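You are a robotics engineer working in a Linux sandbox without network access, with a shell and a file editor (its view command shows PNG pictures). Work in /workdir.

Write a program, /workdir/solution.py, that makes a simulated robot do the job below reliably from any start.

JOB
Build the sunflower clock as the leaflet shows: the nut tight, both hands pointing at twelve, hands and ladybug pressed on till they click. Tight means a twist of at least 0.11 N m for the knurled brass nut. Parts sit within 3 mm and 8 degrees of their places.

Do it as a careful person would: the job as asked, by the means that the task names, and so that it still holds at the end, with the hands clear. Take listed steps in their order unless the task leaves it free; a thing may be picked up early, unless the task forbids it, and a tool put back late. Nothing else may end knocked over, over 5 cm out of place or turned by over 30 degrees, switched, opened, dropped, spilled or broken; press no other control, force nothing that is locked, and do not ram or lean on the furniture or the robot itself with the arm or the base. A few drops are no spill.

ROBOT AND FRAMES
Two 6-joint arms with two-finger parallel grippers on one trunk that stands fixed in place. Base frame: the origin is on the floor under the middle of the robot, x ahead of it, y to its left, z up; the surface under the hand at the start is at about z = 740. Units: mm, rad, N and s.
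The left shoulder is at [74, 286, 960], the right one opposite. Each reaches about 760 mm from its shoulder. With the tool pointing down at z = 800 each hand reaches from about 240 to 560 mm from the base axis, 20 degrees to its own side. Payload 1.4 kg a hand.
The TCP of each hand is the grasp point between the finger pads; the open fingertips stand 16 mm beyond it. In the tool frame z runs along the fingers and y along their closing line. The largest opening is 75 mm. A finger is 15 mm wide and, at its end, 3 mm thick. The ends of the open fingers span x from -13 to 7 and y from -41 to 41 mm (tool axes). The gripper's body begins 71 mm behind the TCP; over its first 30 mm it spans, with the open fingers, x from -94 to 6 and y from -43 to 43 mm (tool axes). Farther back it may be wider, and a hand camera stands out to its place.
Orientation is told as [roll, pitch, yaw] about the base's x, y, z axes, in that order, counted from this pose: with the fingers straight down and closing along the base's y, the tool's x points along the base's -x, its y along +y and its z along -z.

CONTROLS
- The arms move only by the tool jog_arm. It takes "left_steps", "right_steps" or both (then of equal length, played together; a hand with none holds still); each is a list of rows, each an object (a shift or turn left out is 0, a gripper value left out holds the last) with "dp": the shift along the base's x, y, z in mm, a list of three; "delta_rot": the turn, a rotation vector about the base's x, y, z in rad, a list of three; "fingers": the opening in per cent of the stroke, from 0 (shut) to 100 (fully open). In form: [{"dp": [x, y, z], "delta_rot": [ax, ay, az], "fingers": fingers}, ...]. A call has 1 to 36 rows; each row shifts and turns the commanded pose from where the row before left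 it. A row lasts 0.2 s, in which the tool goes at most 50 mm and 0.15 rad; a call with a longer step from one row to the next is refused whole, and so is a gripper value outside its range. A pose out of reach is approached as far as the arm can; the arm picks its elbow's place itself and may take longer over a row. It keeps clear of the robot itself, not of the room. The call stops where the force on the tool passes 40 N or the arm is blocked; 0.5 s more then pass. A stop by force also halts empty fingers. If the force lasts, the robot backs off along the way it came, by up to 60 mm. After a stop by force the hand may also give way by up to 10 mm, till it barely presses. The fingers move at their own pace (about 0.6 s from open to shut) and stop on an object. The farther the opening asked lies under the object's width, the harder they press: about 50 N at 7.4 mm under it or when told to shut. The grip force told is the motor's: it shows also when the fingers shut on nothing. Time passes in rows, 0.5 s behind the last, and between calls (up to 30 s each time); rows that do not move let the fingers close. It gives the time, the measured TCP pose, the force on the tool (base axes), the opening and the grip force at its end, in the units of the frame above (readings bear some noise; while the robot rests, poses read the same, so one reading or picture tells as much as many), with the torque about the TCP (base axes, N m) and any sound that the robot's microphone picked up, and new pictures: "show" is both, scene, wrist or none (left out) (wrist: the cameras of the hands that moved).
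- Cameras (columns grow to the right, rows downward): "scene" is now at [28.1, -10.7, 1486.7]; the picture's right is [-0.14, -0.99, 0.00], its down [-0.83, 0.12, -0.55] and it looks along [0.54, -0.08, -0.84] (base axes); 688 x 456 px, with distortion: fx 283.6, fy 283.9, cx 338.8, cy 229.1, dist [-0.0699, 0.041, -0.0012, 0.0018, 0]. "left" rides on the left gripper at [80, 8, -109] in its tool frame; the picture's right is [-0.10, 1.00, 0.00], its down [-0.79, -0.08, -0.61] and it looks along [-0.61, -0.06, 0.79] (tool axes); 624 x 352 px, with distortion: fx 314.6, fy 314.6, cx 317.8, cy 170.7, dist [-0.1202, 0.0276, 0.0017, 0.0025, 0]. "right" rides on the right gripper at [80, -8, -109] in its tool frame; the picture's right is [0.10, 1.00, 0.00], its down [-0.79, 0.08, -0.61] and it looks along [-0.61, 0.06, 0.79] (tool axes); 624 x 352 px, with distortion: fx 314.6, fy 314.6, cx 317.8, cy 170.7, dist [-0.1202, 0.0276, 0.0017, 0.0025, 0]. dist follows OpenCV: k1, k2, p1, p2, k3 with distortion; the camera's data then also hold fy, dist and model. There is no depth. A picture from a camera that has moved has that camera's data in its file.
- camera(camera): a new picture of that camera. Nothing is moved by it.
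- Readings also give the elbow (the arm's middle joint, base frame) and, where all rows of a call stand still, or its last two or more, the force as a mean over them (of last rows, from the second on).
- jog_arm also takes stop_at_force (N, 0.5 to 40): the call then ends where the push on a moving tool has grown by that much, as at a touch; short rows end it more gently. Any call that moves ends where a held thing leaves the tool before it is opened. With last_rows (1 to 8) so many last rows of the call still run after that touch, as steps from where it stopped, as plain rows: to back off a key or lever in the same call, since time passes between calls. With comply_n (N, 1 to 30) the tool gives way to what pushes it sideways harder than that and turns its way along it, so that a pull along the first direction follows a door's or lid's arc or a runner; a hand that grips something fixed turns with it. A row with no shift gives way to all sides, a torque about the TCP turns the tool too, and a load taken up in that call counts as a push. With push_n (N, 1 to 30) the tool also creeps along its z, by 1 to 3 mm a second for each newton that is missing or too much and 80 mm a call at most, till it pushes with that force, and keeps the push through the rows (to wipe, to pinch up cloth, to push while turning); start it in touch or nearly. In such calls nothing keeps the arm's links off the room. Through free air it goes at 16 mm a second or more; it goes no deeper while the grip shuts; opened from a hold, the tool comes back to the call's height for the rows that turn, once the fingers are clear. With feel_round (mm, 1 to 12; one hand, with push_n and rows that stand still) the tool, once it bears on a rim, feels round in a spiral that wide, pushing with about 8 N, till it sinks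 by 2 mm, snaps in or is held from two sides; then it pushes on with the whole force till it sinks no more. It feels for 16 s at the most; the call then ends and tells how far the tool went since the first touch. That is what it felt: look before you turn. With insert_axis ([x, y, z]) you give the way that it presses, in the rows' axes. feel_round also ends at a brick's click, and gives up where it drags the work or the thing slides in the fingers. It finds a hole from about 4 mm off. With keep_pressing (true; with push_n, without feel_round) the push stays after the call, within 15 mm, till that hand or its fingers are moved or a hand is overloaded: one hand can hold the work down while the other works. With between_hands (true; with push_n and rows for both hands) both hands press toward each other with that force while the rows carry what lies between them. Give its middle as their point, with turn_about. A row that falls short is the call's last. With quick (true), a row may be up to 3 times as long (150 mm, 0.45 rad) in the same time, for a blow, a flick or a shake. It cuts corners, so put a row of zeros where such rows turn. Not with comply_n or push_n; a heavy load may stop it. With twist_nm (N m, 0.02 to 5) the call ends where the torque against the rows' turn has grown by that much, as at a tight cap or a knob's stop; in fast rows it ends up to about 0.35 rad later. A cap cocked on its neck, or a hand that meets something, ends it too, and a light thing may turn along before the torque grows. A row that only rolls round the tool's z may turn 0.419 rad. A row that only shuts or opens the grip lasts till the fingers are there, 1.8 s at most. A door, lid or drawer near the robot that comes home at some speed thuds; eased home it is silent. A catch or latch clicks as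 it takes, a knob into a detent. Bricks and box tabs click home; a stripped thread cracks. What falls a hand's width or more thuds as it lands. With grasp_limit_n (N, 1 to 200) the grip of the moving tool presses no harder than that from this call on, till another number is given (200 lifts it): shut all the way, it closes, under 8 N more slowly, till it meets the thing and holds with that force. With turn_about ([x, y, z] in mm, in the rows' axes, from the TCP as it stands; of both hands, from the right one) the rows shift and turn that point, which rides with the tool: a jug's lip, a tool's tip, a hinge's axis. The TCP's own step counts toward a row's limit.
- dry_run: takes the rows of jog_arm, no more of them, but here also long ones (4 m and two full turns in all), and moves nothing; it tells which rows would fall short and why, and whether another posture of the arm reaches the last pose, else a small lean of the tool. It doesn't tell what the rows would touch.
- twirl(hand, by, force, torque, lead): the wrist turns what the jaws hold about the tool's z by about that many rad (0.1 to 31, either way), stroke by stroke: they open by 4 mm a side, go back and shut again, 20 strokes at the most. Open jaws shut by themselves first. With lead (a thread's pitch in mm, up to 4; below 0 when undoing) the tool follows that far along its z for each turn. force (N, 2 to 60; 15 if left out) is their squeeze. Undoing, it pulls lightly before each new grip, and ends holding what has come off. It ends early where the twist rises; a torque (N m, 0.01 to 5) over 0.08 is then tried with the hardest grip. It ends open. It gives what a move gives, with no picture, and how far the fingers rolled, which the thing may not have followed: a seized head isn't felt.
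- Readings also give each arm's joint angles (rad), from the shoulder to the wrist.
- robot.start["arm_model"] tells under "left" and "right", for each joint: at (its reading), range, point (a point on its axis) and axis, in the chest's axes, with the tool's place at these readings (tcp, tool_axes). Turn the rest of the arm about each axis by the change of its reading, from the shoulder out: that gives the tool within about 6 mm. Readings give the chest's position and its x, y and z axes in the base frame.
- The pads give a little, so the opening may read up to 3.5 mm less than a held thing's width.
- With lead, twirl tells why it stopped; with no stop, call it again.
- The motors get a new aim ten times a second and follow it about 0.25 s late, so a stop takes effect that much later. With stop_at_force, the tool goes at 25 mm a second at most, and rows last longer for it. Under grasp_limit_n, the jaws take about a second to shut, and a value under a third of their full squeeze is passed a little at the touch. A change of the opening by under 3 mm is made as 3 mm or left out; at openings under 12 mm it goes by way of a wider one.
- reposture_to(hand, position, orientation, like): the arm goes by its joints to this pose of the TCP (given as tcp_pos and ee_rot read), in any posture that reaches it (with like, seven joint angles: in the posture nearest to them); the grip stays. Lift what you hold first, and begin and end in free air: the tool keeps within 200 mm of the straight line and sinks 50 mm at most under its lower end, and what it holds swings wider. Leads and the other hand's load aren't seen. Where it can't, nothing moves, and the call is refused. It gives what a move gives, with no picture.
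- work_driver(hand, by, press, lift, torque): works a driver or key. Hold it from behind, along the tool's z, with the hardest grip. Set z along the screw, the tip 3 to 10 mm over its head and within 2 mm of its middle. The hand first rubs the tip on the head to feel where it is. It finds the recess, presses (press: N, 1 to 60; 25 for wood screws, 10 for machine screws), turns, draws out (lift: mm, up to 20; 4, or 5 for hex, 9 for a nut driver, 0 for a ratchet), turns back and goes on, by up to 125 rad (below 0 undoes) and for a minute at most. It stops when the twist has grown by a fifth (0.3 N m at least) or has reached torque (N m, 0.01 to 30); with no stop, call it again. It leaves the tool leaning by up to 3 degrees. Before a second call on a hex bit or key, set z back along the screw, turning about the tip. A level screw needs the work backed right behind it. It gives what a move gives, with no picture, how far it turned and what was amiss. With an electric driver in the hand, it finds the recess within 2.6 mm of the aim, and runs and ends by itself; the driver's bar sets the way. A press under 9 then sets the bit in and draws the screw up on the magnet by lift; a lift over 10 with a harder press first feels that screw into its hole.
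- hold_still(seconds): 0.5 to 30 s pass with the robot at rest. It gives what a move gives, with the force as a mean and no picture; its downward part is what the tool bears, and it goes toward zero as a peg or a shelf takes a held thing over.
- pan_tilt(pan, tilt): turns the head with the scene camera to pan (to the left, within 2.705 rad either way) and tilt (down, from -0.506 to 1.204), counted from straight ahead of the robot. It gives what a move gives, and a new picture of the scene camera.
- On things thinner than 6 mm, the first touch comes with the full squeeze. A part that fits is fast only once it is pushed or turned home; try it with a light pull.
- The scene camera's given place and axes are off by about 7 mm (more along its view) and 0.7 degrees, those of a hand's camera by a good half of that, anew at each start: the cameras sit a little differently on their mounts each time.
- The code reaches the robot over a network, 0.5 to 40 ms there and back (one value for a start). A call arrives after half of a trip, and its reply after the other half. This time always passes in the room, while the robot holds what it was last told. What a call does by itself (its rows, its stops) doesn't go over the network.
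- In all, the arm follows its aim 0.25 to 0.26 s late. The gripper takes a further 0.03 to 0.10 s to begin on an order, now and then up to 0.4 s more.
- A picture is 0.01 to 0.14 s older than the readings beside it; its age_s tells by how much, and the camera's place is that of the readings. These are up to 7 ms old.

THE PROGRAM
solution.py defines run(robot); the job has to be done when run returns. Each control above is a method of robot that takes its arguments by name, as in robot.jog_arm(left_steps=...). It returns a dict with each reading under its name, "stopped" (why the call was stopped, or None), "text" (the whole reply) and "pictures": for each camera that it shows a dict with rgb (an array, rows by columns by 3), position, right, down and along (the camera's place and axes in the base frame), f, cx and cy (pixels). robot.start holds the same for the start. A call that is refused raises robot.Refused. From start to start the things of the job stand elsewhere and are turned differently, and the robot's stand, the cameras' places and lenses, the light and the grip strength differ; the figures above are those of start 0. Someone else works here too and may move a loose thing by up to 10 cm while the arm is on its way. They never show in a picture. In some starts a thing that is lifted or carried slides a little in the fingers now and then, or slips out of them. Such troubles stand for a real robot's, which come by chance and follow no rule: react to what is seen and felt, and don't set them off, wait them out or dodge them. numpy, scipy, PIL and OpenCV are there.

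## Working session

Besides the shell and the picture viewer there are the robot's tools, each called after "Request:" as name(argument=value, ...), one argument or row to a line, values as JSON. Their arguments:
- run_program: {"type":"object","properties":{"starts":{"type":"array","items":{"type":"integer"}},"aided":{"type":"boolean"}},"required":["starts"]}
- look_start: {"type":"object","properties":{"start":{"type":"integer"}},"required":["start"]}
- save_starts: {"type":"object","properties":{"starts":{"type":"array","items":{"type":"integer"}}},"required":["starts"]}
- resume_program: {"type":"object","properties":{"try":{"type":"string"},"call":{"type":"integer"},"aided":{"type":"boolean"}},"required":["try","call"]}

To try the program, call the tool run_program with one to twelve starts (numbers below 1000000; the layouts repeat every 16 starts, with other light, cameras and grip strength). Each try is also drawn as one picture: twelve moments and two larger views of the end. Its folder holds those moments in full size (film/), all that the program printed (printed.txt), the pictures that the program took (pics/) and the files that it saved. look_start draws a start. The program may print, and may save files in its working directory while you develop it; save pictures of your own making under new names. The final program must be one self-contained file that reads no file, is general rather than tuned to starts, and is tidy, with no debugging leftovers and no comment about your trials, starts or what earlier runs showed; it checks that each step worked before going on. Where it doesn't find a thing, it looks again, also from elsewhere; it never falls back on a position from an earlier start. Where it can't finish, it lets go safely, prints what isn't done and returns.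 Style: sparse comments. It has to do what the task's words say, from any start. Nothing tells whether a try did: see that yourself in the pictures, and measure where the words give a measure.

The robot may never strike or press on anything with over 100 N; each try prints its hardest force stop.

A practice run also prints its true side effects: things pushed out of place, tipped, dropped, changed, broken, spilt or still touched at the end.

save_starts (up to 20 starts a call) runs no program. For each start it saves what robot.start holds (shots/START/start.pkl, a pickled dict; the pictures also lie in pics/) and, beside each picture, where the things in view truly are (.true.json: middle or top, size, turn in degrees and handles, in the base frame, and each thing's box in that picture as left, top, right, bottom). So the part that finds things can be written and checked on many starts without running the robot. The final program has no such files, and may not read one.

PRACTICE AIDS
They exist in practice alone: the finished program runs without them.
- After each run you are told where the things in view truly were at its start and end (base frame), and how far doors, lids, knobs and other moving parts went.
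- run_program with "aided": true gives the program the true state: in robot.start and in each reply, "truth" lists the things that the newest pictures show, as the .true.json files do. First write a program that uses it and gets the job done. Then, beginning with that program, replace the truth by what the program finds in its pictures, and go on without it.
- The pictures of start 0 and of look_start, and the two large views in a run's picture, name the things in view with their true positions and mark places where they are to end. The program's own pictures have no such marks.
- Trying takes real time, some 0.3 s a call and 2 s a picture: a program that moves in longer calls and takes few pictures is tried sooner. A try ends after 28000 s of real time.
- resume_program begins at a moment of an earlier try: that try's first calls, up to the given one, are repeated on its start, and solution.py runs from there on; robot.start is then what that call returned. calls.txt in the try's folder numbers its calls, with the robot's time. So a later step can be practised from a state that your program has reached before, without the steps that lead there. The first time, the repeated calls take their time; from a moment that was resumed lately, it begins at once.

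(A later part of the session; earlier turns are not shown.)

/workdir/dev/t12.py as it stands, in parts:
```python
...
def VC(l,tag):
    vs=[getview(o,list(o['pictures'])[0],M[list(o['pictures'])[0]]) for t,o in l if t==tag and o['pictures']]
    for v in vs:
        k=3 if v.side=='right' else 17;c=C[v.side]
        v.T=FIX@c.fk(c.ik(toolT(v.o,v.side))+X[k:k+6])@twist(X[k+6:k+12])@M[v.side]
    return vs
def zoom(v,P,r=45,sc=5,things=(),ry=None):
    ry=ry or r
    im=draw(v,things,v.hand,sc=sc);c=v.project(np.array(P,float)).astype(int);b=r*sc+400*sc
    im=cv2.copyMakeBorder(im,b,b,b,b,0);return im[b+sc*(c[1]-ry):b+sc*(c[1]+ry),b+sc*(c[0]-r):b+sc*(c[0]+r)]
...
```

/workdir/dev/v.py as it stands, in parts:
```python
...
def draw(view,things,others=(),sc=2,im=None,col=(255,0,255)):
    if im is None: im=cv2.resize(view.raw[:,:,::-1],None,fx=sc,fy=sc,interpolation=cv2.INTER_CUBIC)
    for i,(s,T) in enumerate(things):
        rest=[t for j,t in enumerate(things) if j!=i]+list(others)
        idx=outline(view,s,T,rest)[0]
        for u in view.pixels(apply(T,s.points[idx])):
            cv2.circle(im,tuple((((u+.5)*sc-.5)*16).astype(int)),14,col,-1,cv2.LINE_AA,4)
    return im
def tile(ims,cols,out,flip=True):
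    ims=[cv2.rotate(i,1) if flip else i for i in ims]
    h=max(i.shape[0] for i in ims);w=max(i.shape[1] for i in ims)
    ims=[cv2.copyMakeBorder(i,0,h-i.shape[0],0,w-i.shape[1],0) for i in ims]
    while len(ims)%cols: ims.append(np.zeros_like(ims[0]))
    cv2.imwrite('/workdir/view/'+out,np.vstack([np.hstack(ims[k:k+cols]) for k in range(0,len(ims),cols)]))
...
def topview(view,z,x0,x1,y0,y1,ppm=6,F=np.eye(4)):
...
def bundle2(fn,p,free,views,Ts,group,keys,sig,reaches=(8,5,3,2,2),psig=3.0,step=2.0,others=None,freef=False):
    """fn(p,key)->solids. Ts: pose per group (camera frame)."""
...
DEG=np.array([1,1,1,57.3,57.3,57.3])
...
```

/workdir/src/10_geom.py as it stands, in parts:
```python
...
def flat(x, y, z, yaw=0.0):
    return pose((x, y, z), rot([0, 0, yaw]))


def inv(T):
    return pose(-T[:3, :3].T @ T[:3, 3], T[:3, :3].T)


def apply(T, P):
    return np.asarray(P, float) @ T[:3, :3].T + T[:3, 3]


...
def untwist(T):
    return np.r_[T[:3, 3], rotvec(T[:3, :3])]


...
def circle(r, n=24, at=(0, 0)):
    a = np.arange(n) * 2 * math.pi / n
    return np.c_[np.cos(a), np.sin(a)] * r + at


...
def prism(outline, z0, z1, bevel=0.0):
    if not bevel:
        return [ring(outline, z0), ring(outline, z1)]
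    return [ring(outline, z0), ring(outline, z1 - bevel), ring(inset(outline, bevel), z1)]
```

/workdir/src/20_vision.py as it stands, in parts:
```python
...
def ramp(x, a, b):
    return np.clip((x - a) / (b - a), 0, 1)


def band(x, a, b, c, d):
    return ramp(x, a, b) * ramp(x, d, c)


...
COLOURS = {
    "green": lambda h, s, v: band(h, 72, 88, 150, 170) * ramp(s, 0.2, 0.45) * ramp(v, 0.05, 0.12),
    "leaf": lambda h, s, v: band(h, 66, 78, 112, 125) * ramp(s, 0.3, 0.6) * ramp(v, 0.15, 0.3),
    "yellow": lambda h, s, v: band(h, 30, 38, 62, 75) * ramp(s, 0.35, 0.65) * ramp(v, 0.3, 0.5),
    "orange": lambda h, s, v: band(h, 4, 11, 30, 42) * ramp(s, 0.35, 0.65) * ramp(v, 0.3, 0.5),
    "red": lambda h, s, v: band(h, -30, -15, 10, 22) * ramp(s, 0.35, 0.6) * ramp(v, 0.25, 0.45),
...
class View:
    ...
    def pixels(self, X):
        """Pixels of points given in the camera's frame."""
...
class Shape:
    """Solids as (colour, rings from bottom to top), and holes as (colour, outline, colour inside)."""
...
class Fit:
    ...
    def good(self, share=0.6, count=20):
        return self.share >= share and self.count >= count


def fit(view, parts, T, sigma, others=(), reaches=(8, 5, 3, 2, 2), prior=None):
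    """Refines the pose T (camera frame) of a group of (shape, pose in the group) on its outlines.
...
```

View /workdir/view/a.png

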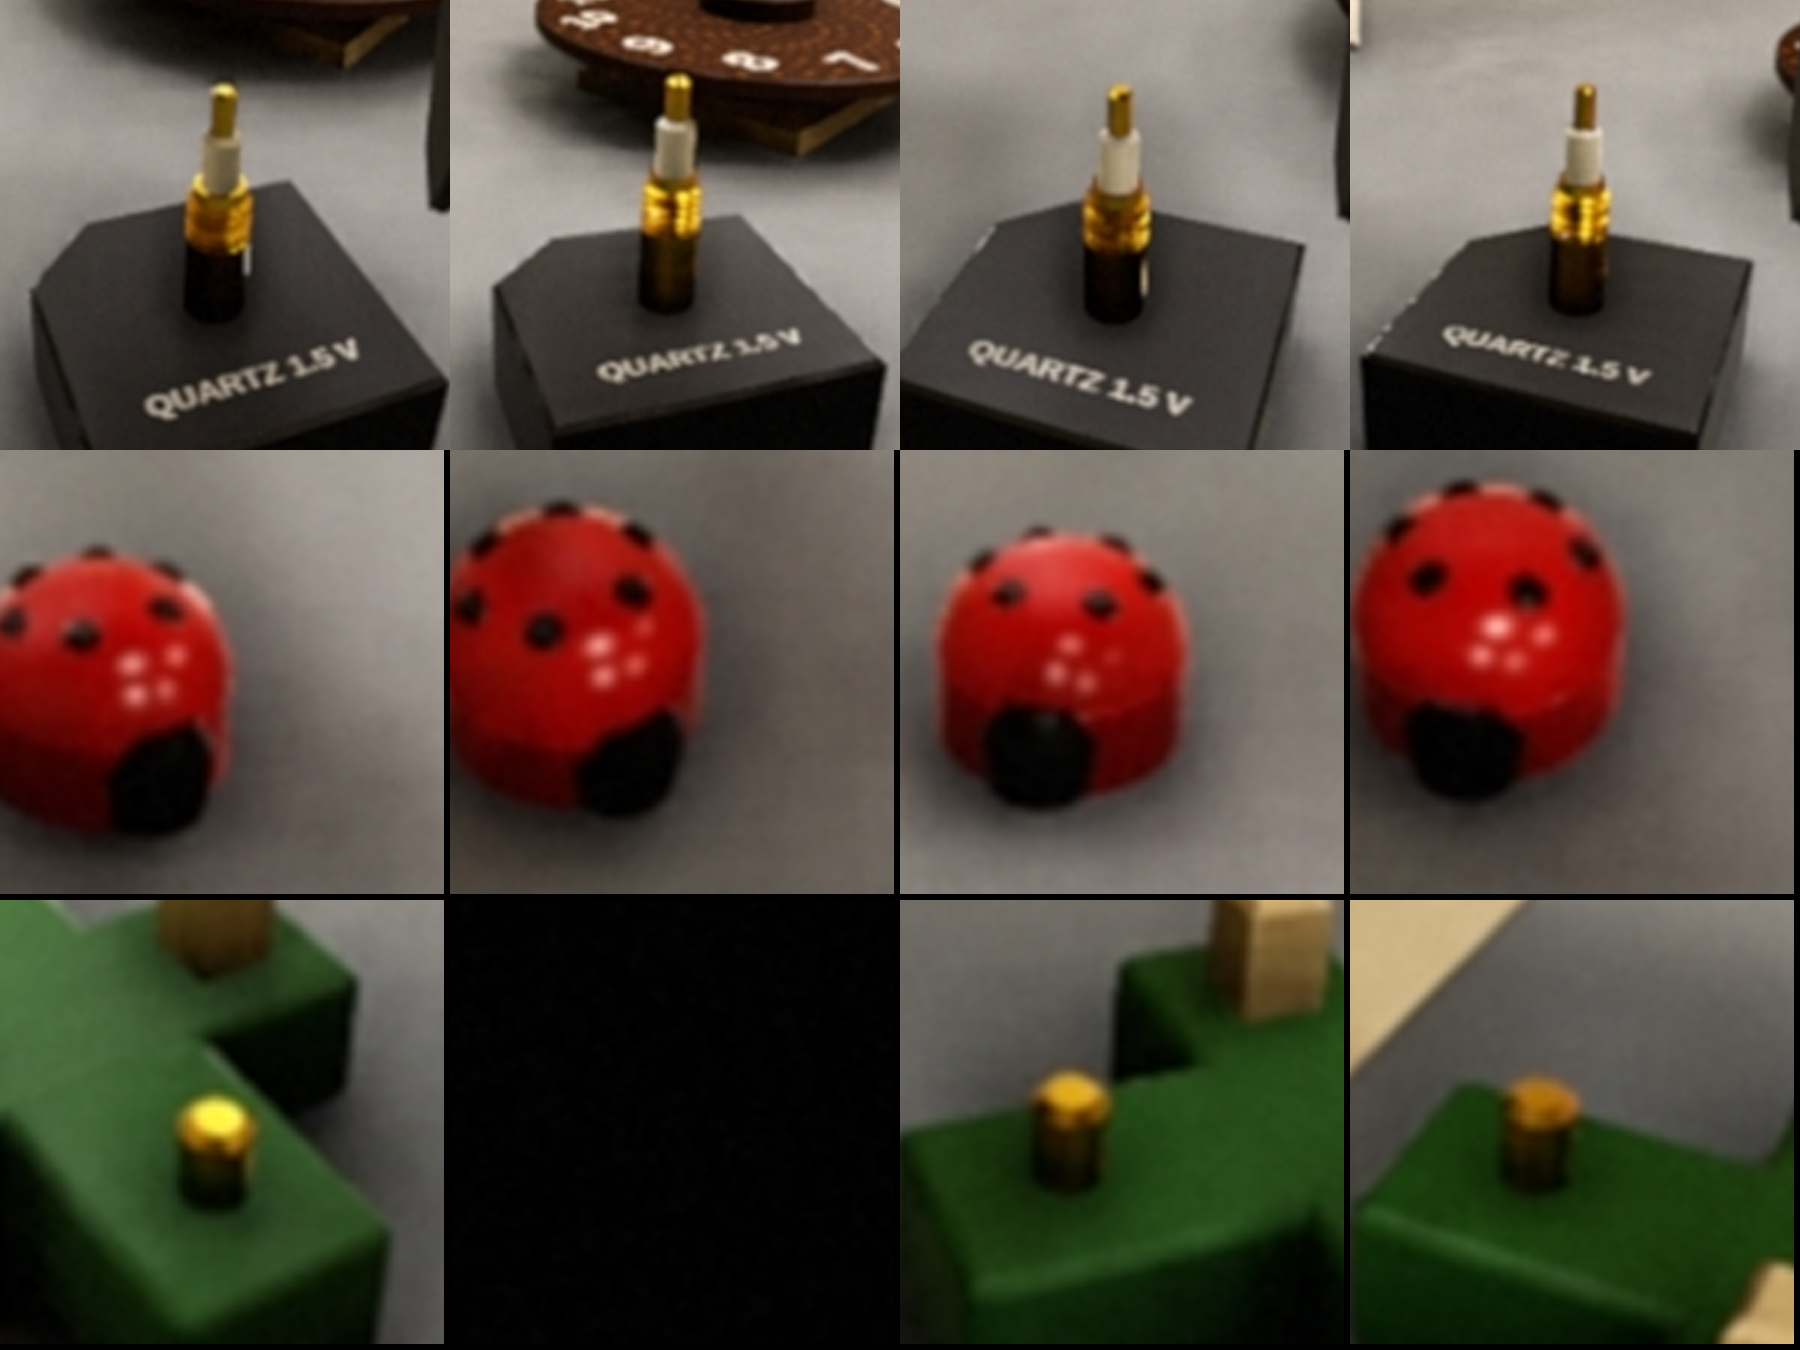

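View /workdir/view/b.png

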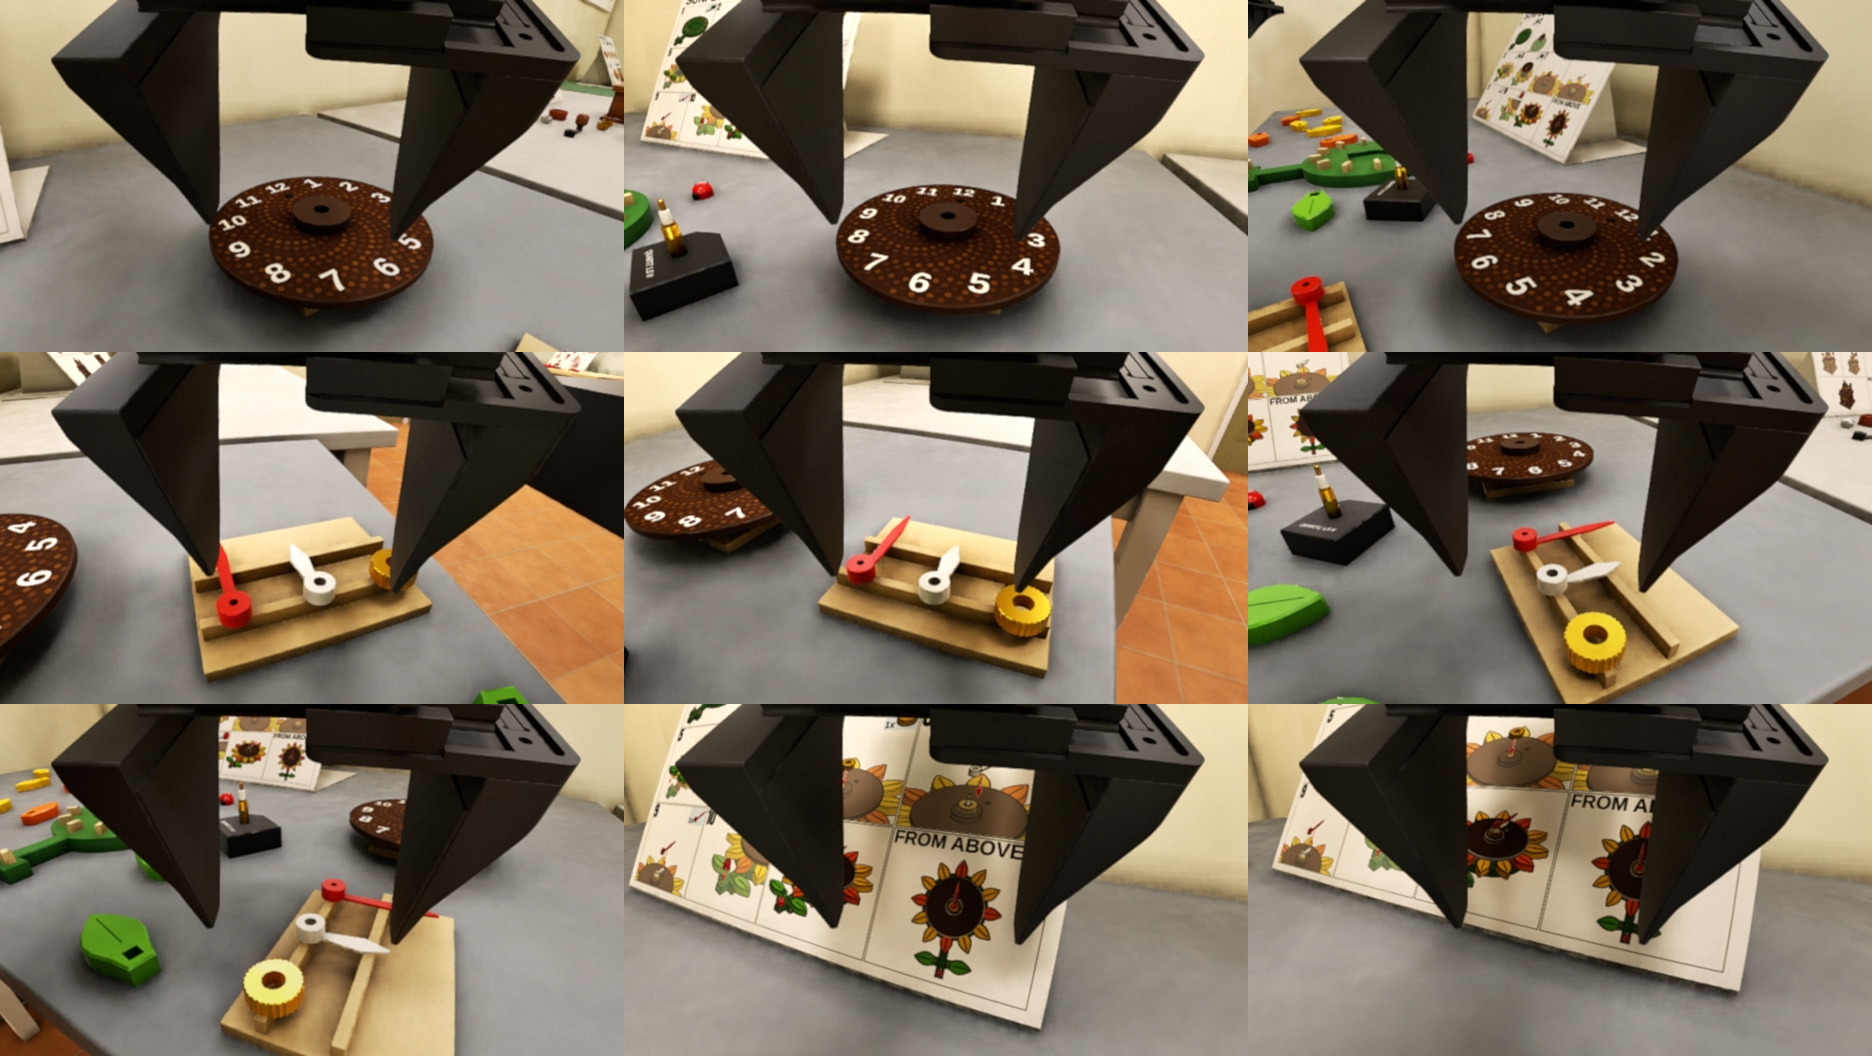

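```bash
cd /workdir; cat > dev/t13.py <<'EOF'
import sys
arg=sys.argv[1];sys.argv[1]='n'
exec(open('/workdir/dev/t12.py').read())
def run(fn,p,free,views,F,sig=[20,20,4,.02,.02,.1],out='a.png',crop=70,first=(14,10,8,5,3,2),psig=2,sel=None,sc=3,s0=[10,10,4,.02,.02,.05],step=1.0,good=(.3,15)):
    r=fn(p);S=Shape(*r,step=step) if isinstance(r,tuple) else Shape(r,step=step);vs=[];Ts=[]
    for v in views:
        f=fit(v,[(S,np.eye(4))],inv(v.T)@F,s0,v.hand,reaches=first)
        if f.good(*good): vs.append(v);Ts.append(f.T)
        else: print('bad %.2f %d'%(f.share,f.count),untwist(inv(F)@v.T@f.T)*DEG)
    for it in range(2):
        p,Ts,SS=bundle2(fn,p,free,vs,Ts,list(range(len(Ts))),[0]*len(Ts),sig,others=[v.hand for v in vs],reaches=(5,3,2,2),psig=psig,step=step)
    ims=[]
    for v,T in zip(vs,Ts):
        print(untwist(inv(F)@v.T@T)*DEG)
        im=draw(v,[(SS[0],T)],v.hand,sc=sc);c=v.pixels(apply(T,(SS[0].corners.max(0)+SS[0].corners.min(0))/2)).astype(int)
        im=cv2.copyMakeBorder(im,900,900,900,900,0);ims.append(im[900+sc*(c[1]-crop):900+sc*(c[1]+crop),900+sc*(c[0]-crop):900+sc*(c[0]+crop)])
    n=max(1,1500//(2*sc*crop))
    tile(ims[:2*n] if sel is None else [ims[i] for i in sel],n,out)
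    return p,vs,Ts
def cyl(r,z0,z1,b=0,at=(0,0),n=24): return prism(circle(r,n,at),z0,z1,b)
if arg=='mov':
    COLOURS['shaft']=lambda h,s,v: band(h,10,20,58,70)*ramp(s,.4,.65)
    def mov(p,k=0):
        a,c=p['a'],p['c']
        o=np.array([[-a,-a],[a,-a],[a,a-c],[a-c,a],[-a,a]])
        return [('black',prism(o,0,p['h'],p['b'])),('shaft',cyl(p['r0'],p['h'],p['z0'])),('shaft',cyl(p['r1'],p['z0'],p['z1'],.8)),('white',cyl(p['r2'],p['z1'],p['z2'],.4)),('shaft',cyl(p['r3'],p['z2'],p['z3'],.6))]
    p=dict(a=28,c=12,h=20,b=.6,r0=4.5,z0=36,r1=4.8,z1=45,r2=2.9,z2=55,r3=1.8,z3=64)
    print({t for t,o in log})
    vs=VC(log3,'mov')+VC(log,'mov')+VC(log2,'mov')
    run(mov,p,[k for k in p if k not in('a',)],vs,flat(440,-216,740,np.radians(57)),crop=90,sel=[0,1,2,5,7,9][:6],sc=3)
EOF
python dev/t13.py mov
```

```text
{'stem', 'leaf', 'mov', 'bug', 'small', 'rack', 'dial', 'back'}
inliers 0.88 rms 0.28 f 314.59999999998087 3.1399999999978405e-06
c=8.76(0.38), h=21.60(0.28), b=1.01(0.19), r0=4.95(0.05), z0=36.50(0.46), r1=5.04(0.06), z1=46.35(0.30), r2=3.18(0.08), z2=55.72(0.31), r3=1.67(0.06), z3=62.80(0.36)
inliers 0.88 rms 0.28 f 314.5999999999719 3.1399999999977876e-06
c=4.32(0.35), h=21.77(0.27), b=0.97(0.18), r0=4.96(0.05), z0=36.69(0.45), r1=5.04(0.06), z1=46.51(0.29), r2=3.20(0.07), z2=55.88(0.30), r3=1.68(0.06), z3=62.88(0.35)
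[-0.51 -2.07 -2.23 -0.22  0.46 -0.45]
[-1.01 -2.93 -0.8  -0.15  0.13 -0.61]
[ 1.46 -1.56 -2.25 -0.28  0.11 -0.61]
[-0.48 -3.07 -1.43 -0.04  0.23 -0.84]
[ 1.6   0.27 -1.86  0.12  0.22 -0.43]
[ 1.98 -0.19 -1.99  0.06  0.32 -0.71]
[ 1.1   1.14 -2.27 -0.06  0.26 -0.35]
[-0.16 -0.22 -2.9   0.13  0.53 -0.53]
[-0.93 -1.29 -2.01  0.01  0.44 -0.53]
[-1.07 -0.21 -0.16 -0.17  0.58  0.03]
[-0.74 -1.42 -0.91 -0.06  0.13 -0.34]
[-1.53 -2.28 -3.07  0.21  0.38 -0.57]
[-1.92  0.3  -3.1   0.46  0.49 -0.35]
```

View /workdir/view/a.png

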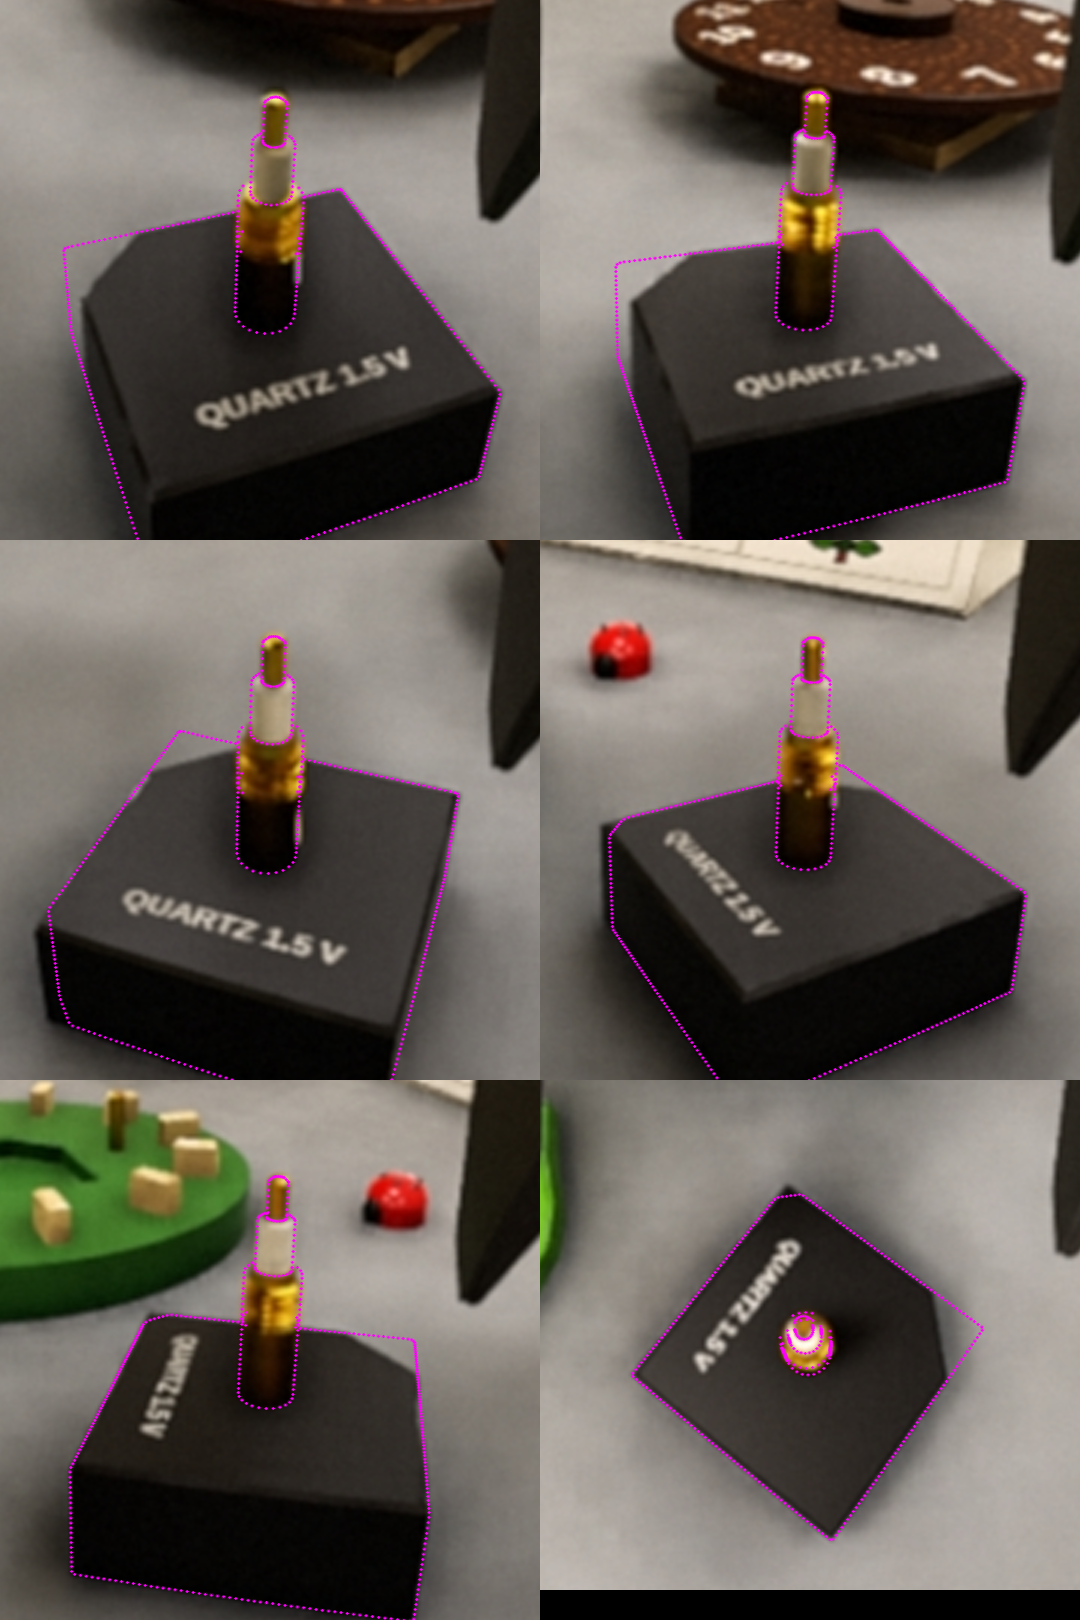

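```bash
cd /workdir; sed -i 's/np.radians(57)/np.radians(-33)/' dev/t13.py; cat >> dev/t13.py <<'EOF'
if arg=='dial':
    vs=VC(log3,'dial')+VC(log,'dial')
    def dial(p,k=0):
        return [('brown',cyl(78,0,p['h'],p['b'],n=48))]
    p,vs,Ts=run(dial,dict(h=5,b=.6),['h'],vs,flat(521,-382,764,np.radians(-1)),crop=120,sc=2,step=2)
    F=flat(521,-382,764,np.radians(-1));ims=[]
    for v,T in zip(vs,Ts):
        v.T=F@inv(T)
    pickle.dump([(v.T) for v in vs],open('dev/dialT.pkl','wb'))
    print(len(vs))
    tile([topview(vs[-1],5,-80,80,-80,80,5,F),topview(vs[-1],15,-40,40,-40,40,10,F),topview(vs[-2],5,-80,80,-80,80,5,F),topview(vs[2],15,-40,40,-40,40,10,F)],2,'b.png',False)
EOF
python dev/t13.py mov; python dev/t13.py dial
```

```text
{'small', 'back', 'leaf', 'stem', 'dial', 'rack', 'bug', 'mov'}
inliers 0.93 rms 0.26 f 314.59999999998496 3.139999999997547e-06
c=14.02(0.11), h=21.70(0.26), b=1.02(0.15), r0=4.95(0.05), z0=36.53(0.44), r1=5.04(0.06), z1=46.39(0.28), r2=3.19(0.07), z2=55.76(0.29), r3=1.67(0.06), z3=62.81(0.34)
inliers 0.93 rms 0.26 f 314.5999999999793 3.139999999997539e-06
c=14.01(0.11), h=21.85(0.25), b=0.99(0.15), r0=4.96(0.05), z0=36.77(0.47), r1=5.05(0.06), z1=46.54(0.28), r2=3.20(0.07), z2=55.90(0.29), r3=1.67(0.06), z3=62.89(0.34)
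[ 1.98 -0.42 -2.19 -0.41 -0.21 -0.42]
[ 3.09 -1.16 -0.99 -0.23 -0.18 -0.64]
[ 1.34  1.34 -2.19 -0.22 -0.15 -0.47]
[ 2.45 -0.62 -1.17 -0.22  0.02 -0.63]
[-0.05  1.75 -2.06 -0.19 -0.03 -0.62]
[ 0.02  1.8  -1.95 -0.33  0.1  -0.38]
[-1.13  1.12 -2.32 -0.3  -0.08 -0.35]
[ 0.27 -0.2  -2.92 -0.51  0.05 -0.61]
[ 1.34 -0.94 -1.99 -0.44 -0.03 -0.55]
[ 0.29 -1.09 -0.19 -0.66 -0.36  0.01]
[ 1.45 -0.72 -1.07 -0.15 -0.06 -0.38]
[ 1.87 -1.13 -2.17 -0.14  0.29 -0.46]
[-0.26 -1.98 -3.33 -0.56  0.4  -0.37]
inliers 1.00 rms 0.18 f 314.599999999997 3.139999999998102e-06
h=5.18(0.47)
inliers 1.00 rms 0.18 f 314.5999999999953 3.139999999998089e-06
h=5.24(0.47)
[-1.2  -3.43 -1.38 -0.76  0.18 -0.03]
[-0.83 -3.19 -1.45 -0.69  0.27 -0.17]
[-1.42 -0.83 -2.94 -0.56  0.22 -0.23]
[-0.78 -1.01 -2.11 -0.74  0.29  0.1 ]
[-2.   -3.97 -3.44 -0.55  0.5  -0.41]
[-0.93 -1.44 -2.13 -0.71  0.24 -0.61]
[-0.43 -3.28 -1.78 -0.67  0.72  0.16]
[-0.04 -1.11 -1.49 -0.87  0.27 -1.62]
[-0.06 -0.91 -1.05 -0.85  0.   -2.28]
[-0.58 -2.23 -0.99 -0.5   0.14 -1.16]
10
```

View /workdir/view/b.png

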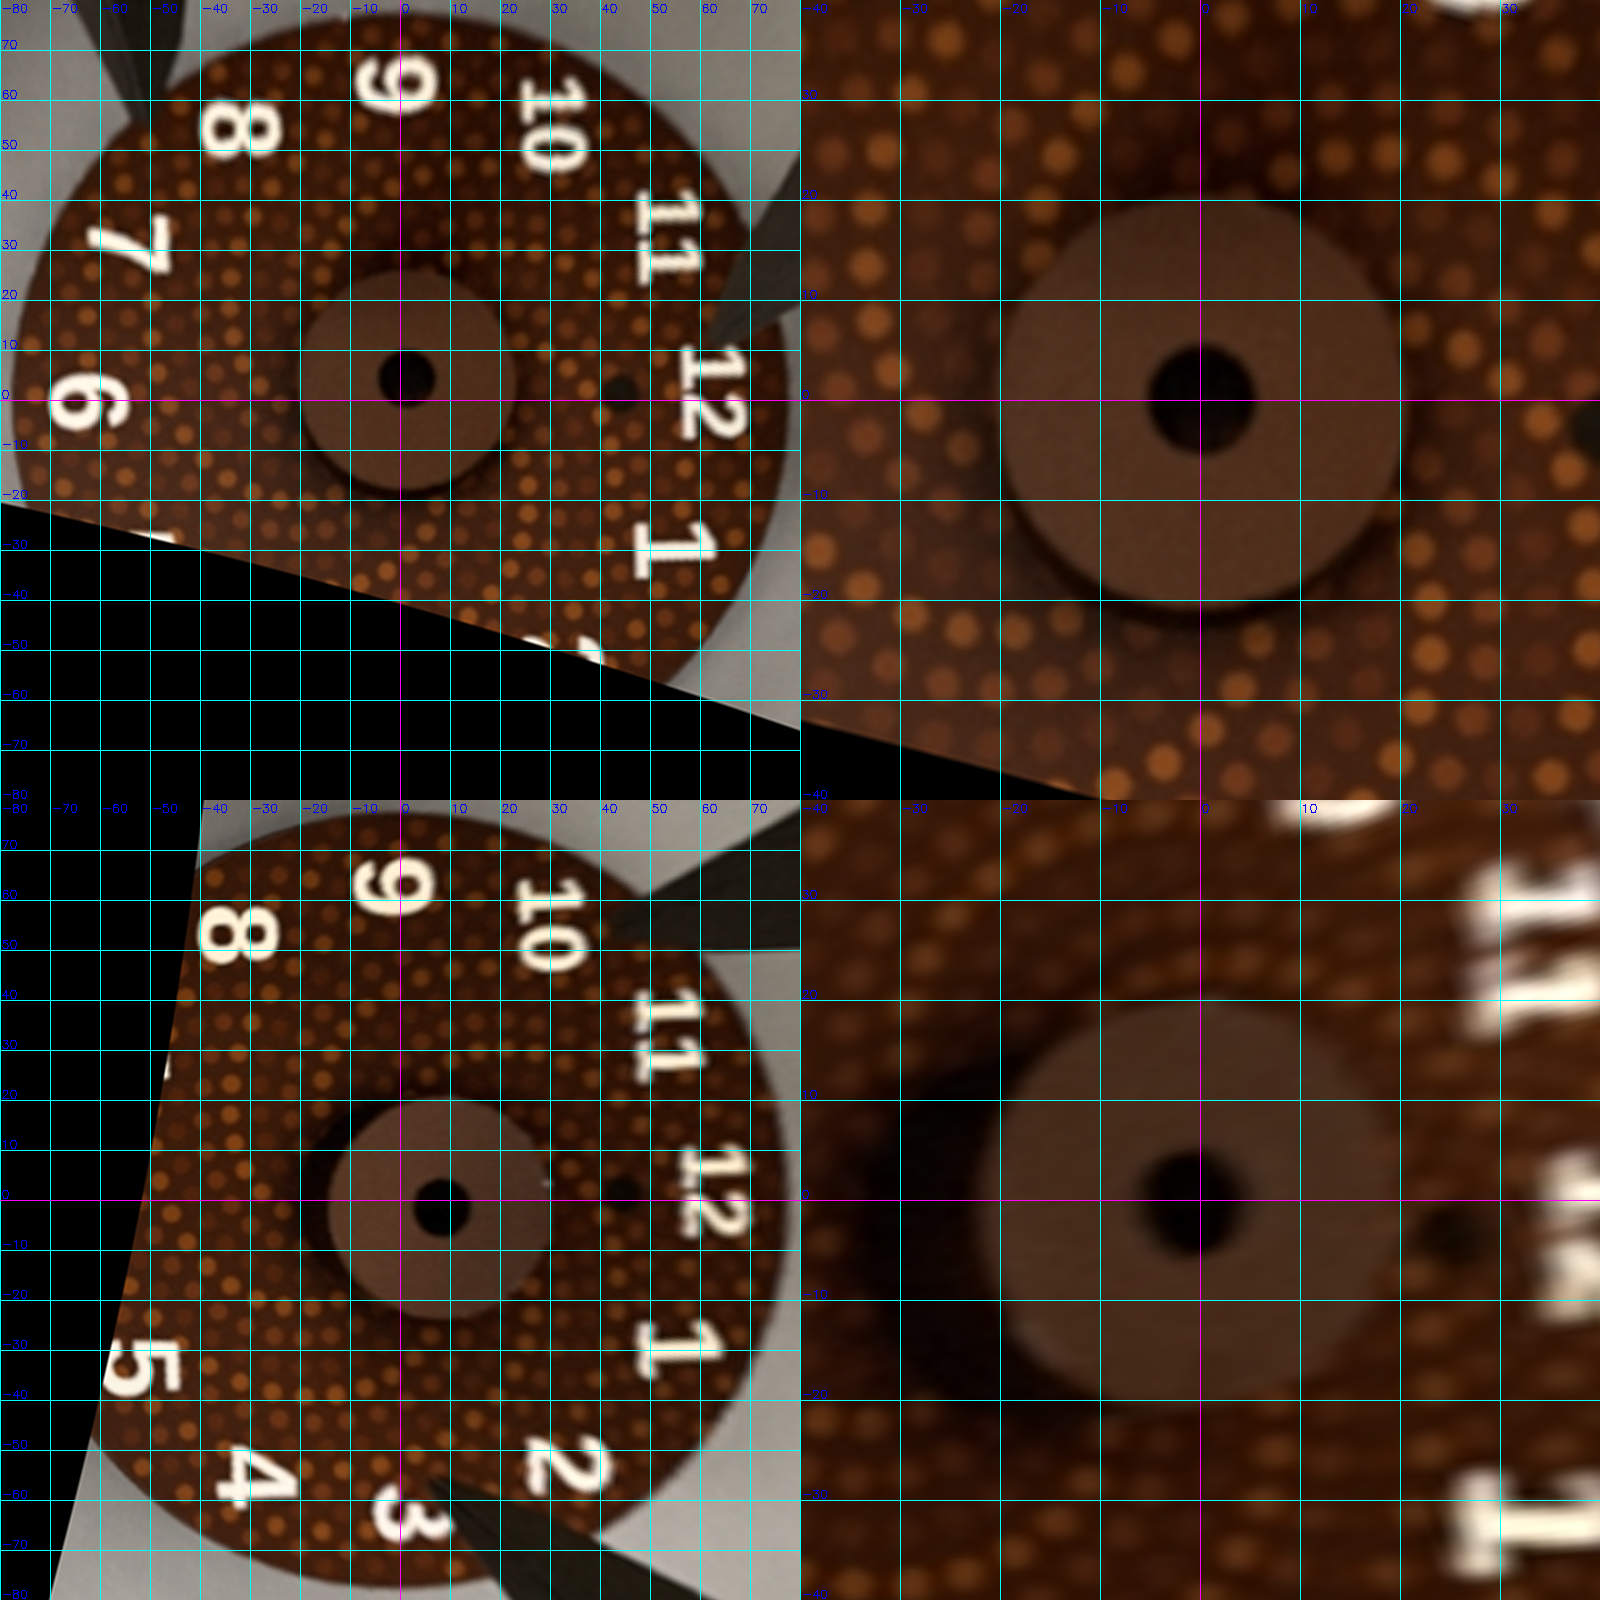

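```bash
cd /workdir; cat >> dev/t13.py <<'EOF'
if arg=='rack':
    vs=VC(log3,'rack')+VC(log,'rack')+VC(log,'small');print(len(vs))
    F=flat(315,-360,740,0)
    tile([topview(vs[i],z,-70,70,-70,70,5,F) for z in(18,27) for i in(3,7,len(vs)-1)],3,'b.png',False)
    tile([zoom(v,[315,-355,762],130,3,ry=70) for v in vs[:12:2]],2,'a.png')
EOF
python dev/t13.py rack
```

```text
34
```

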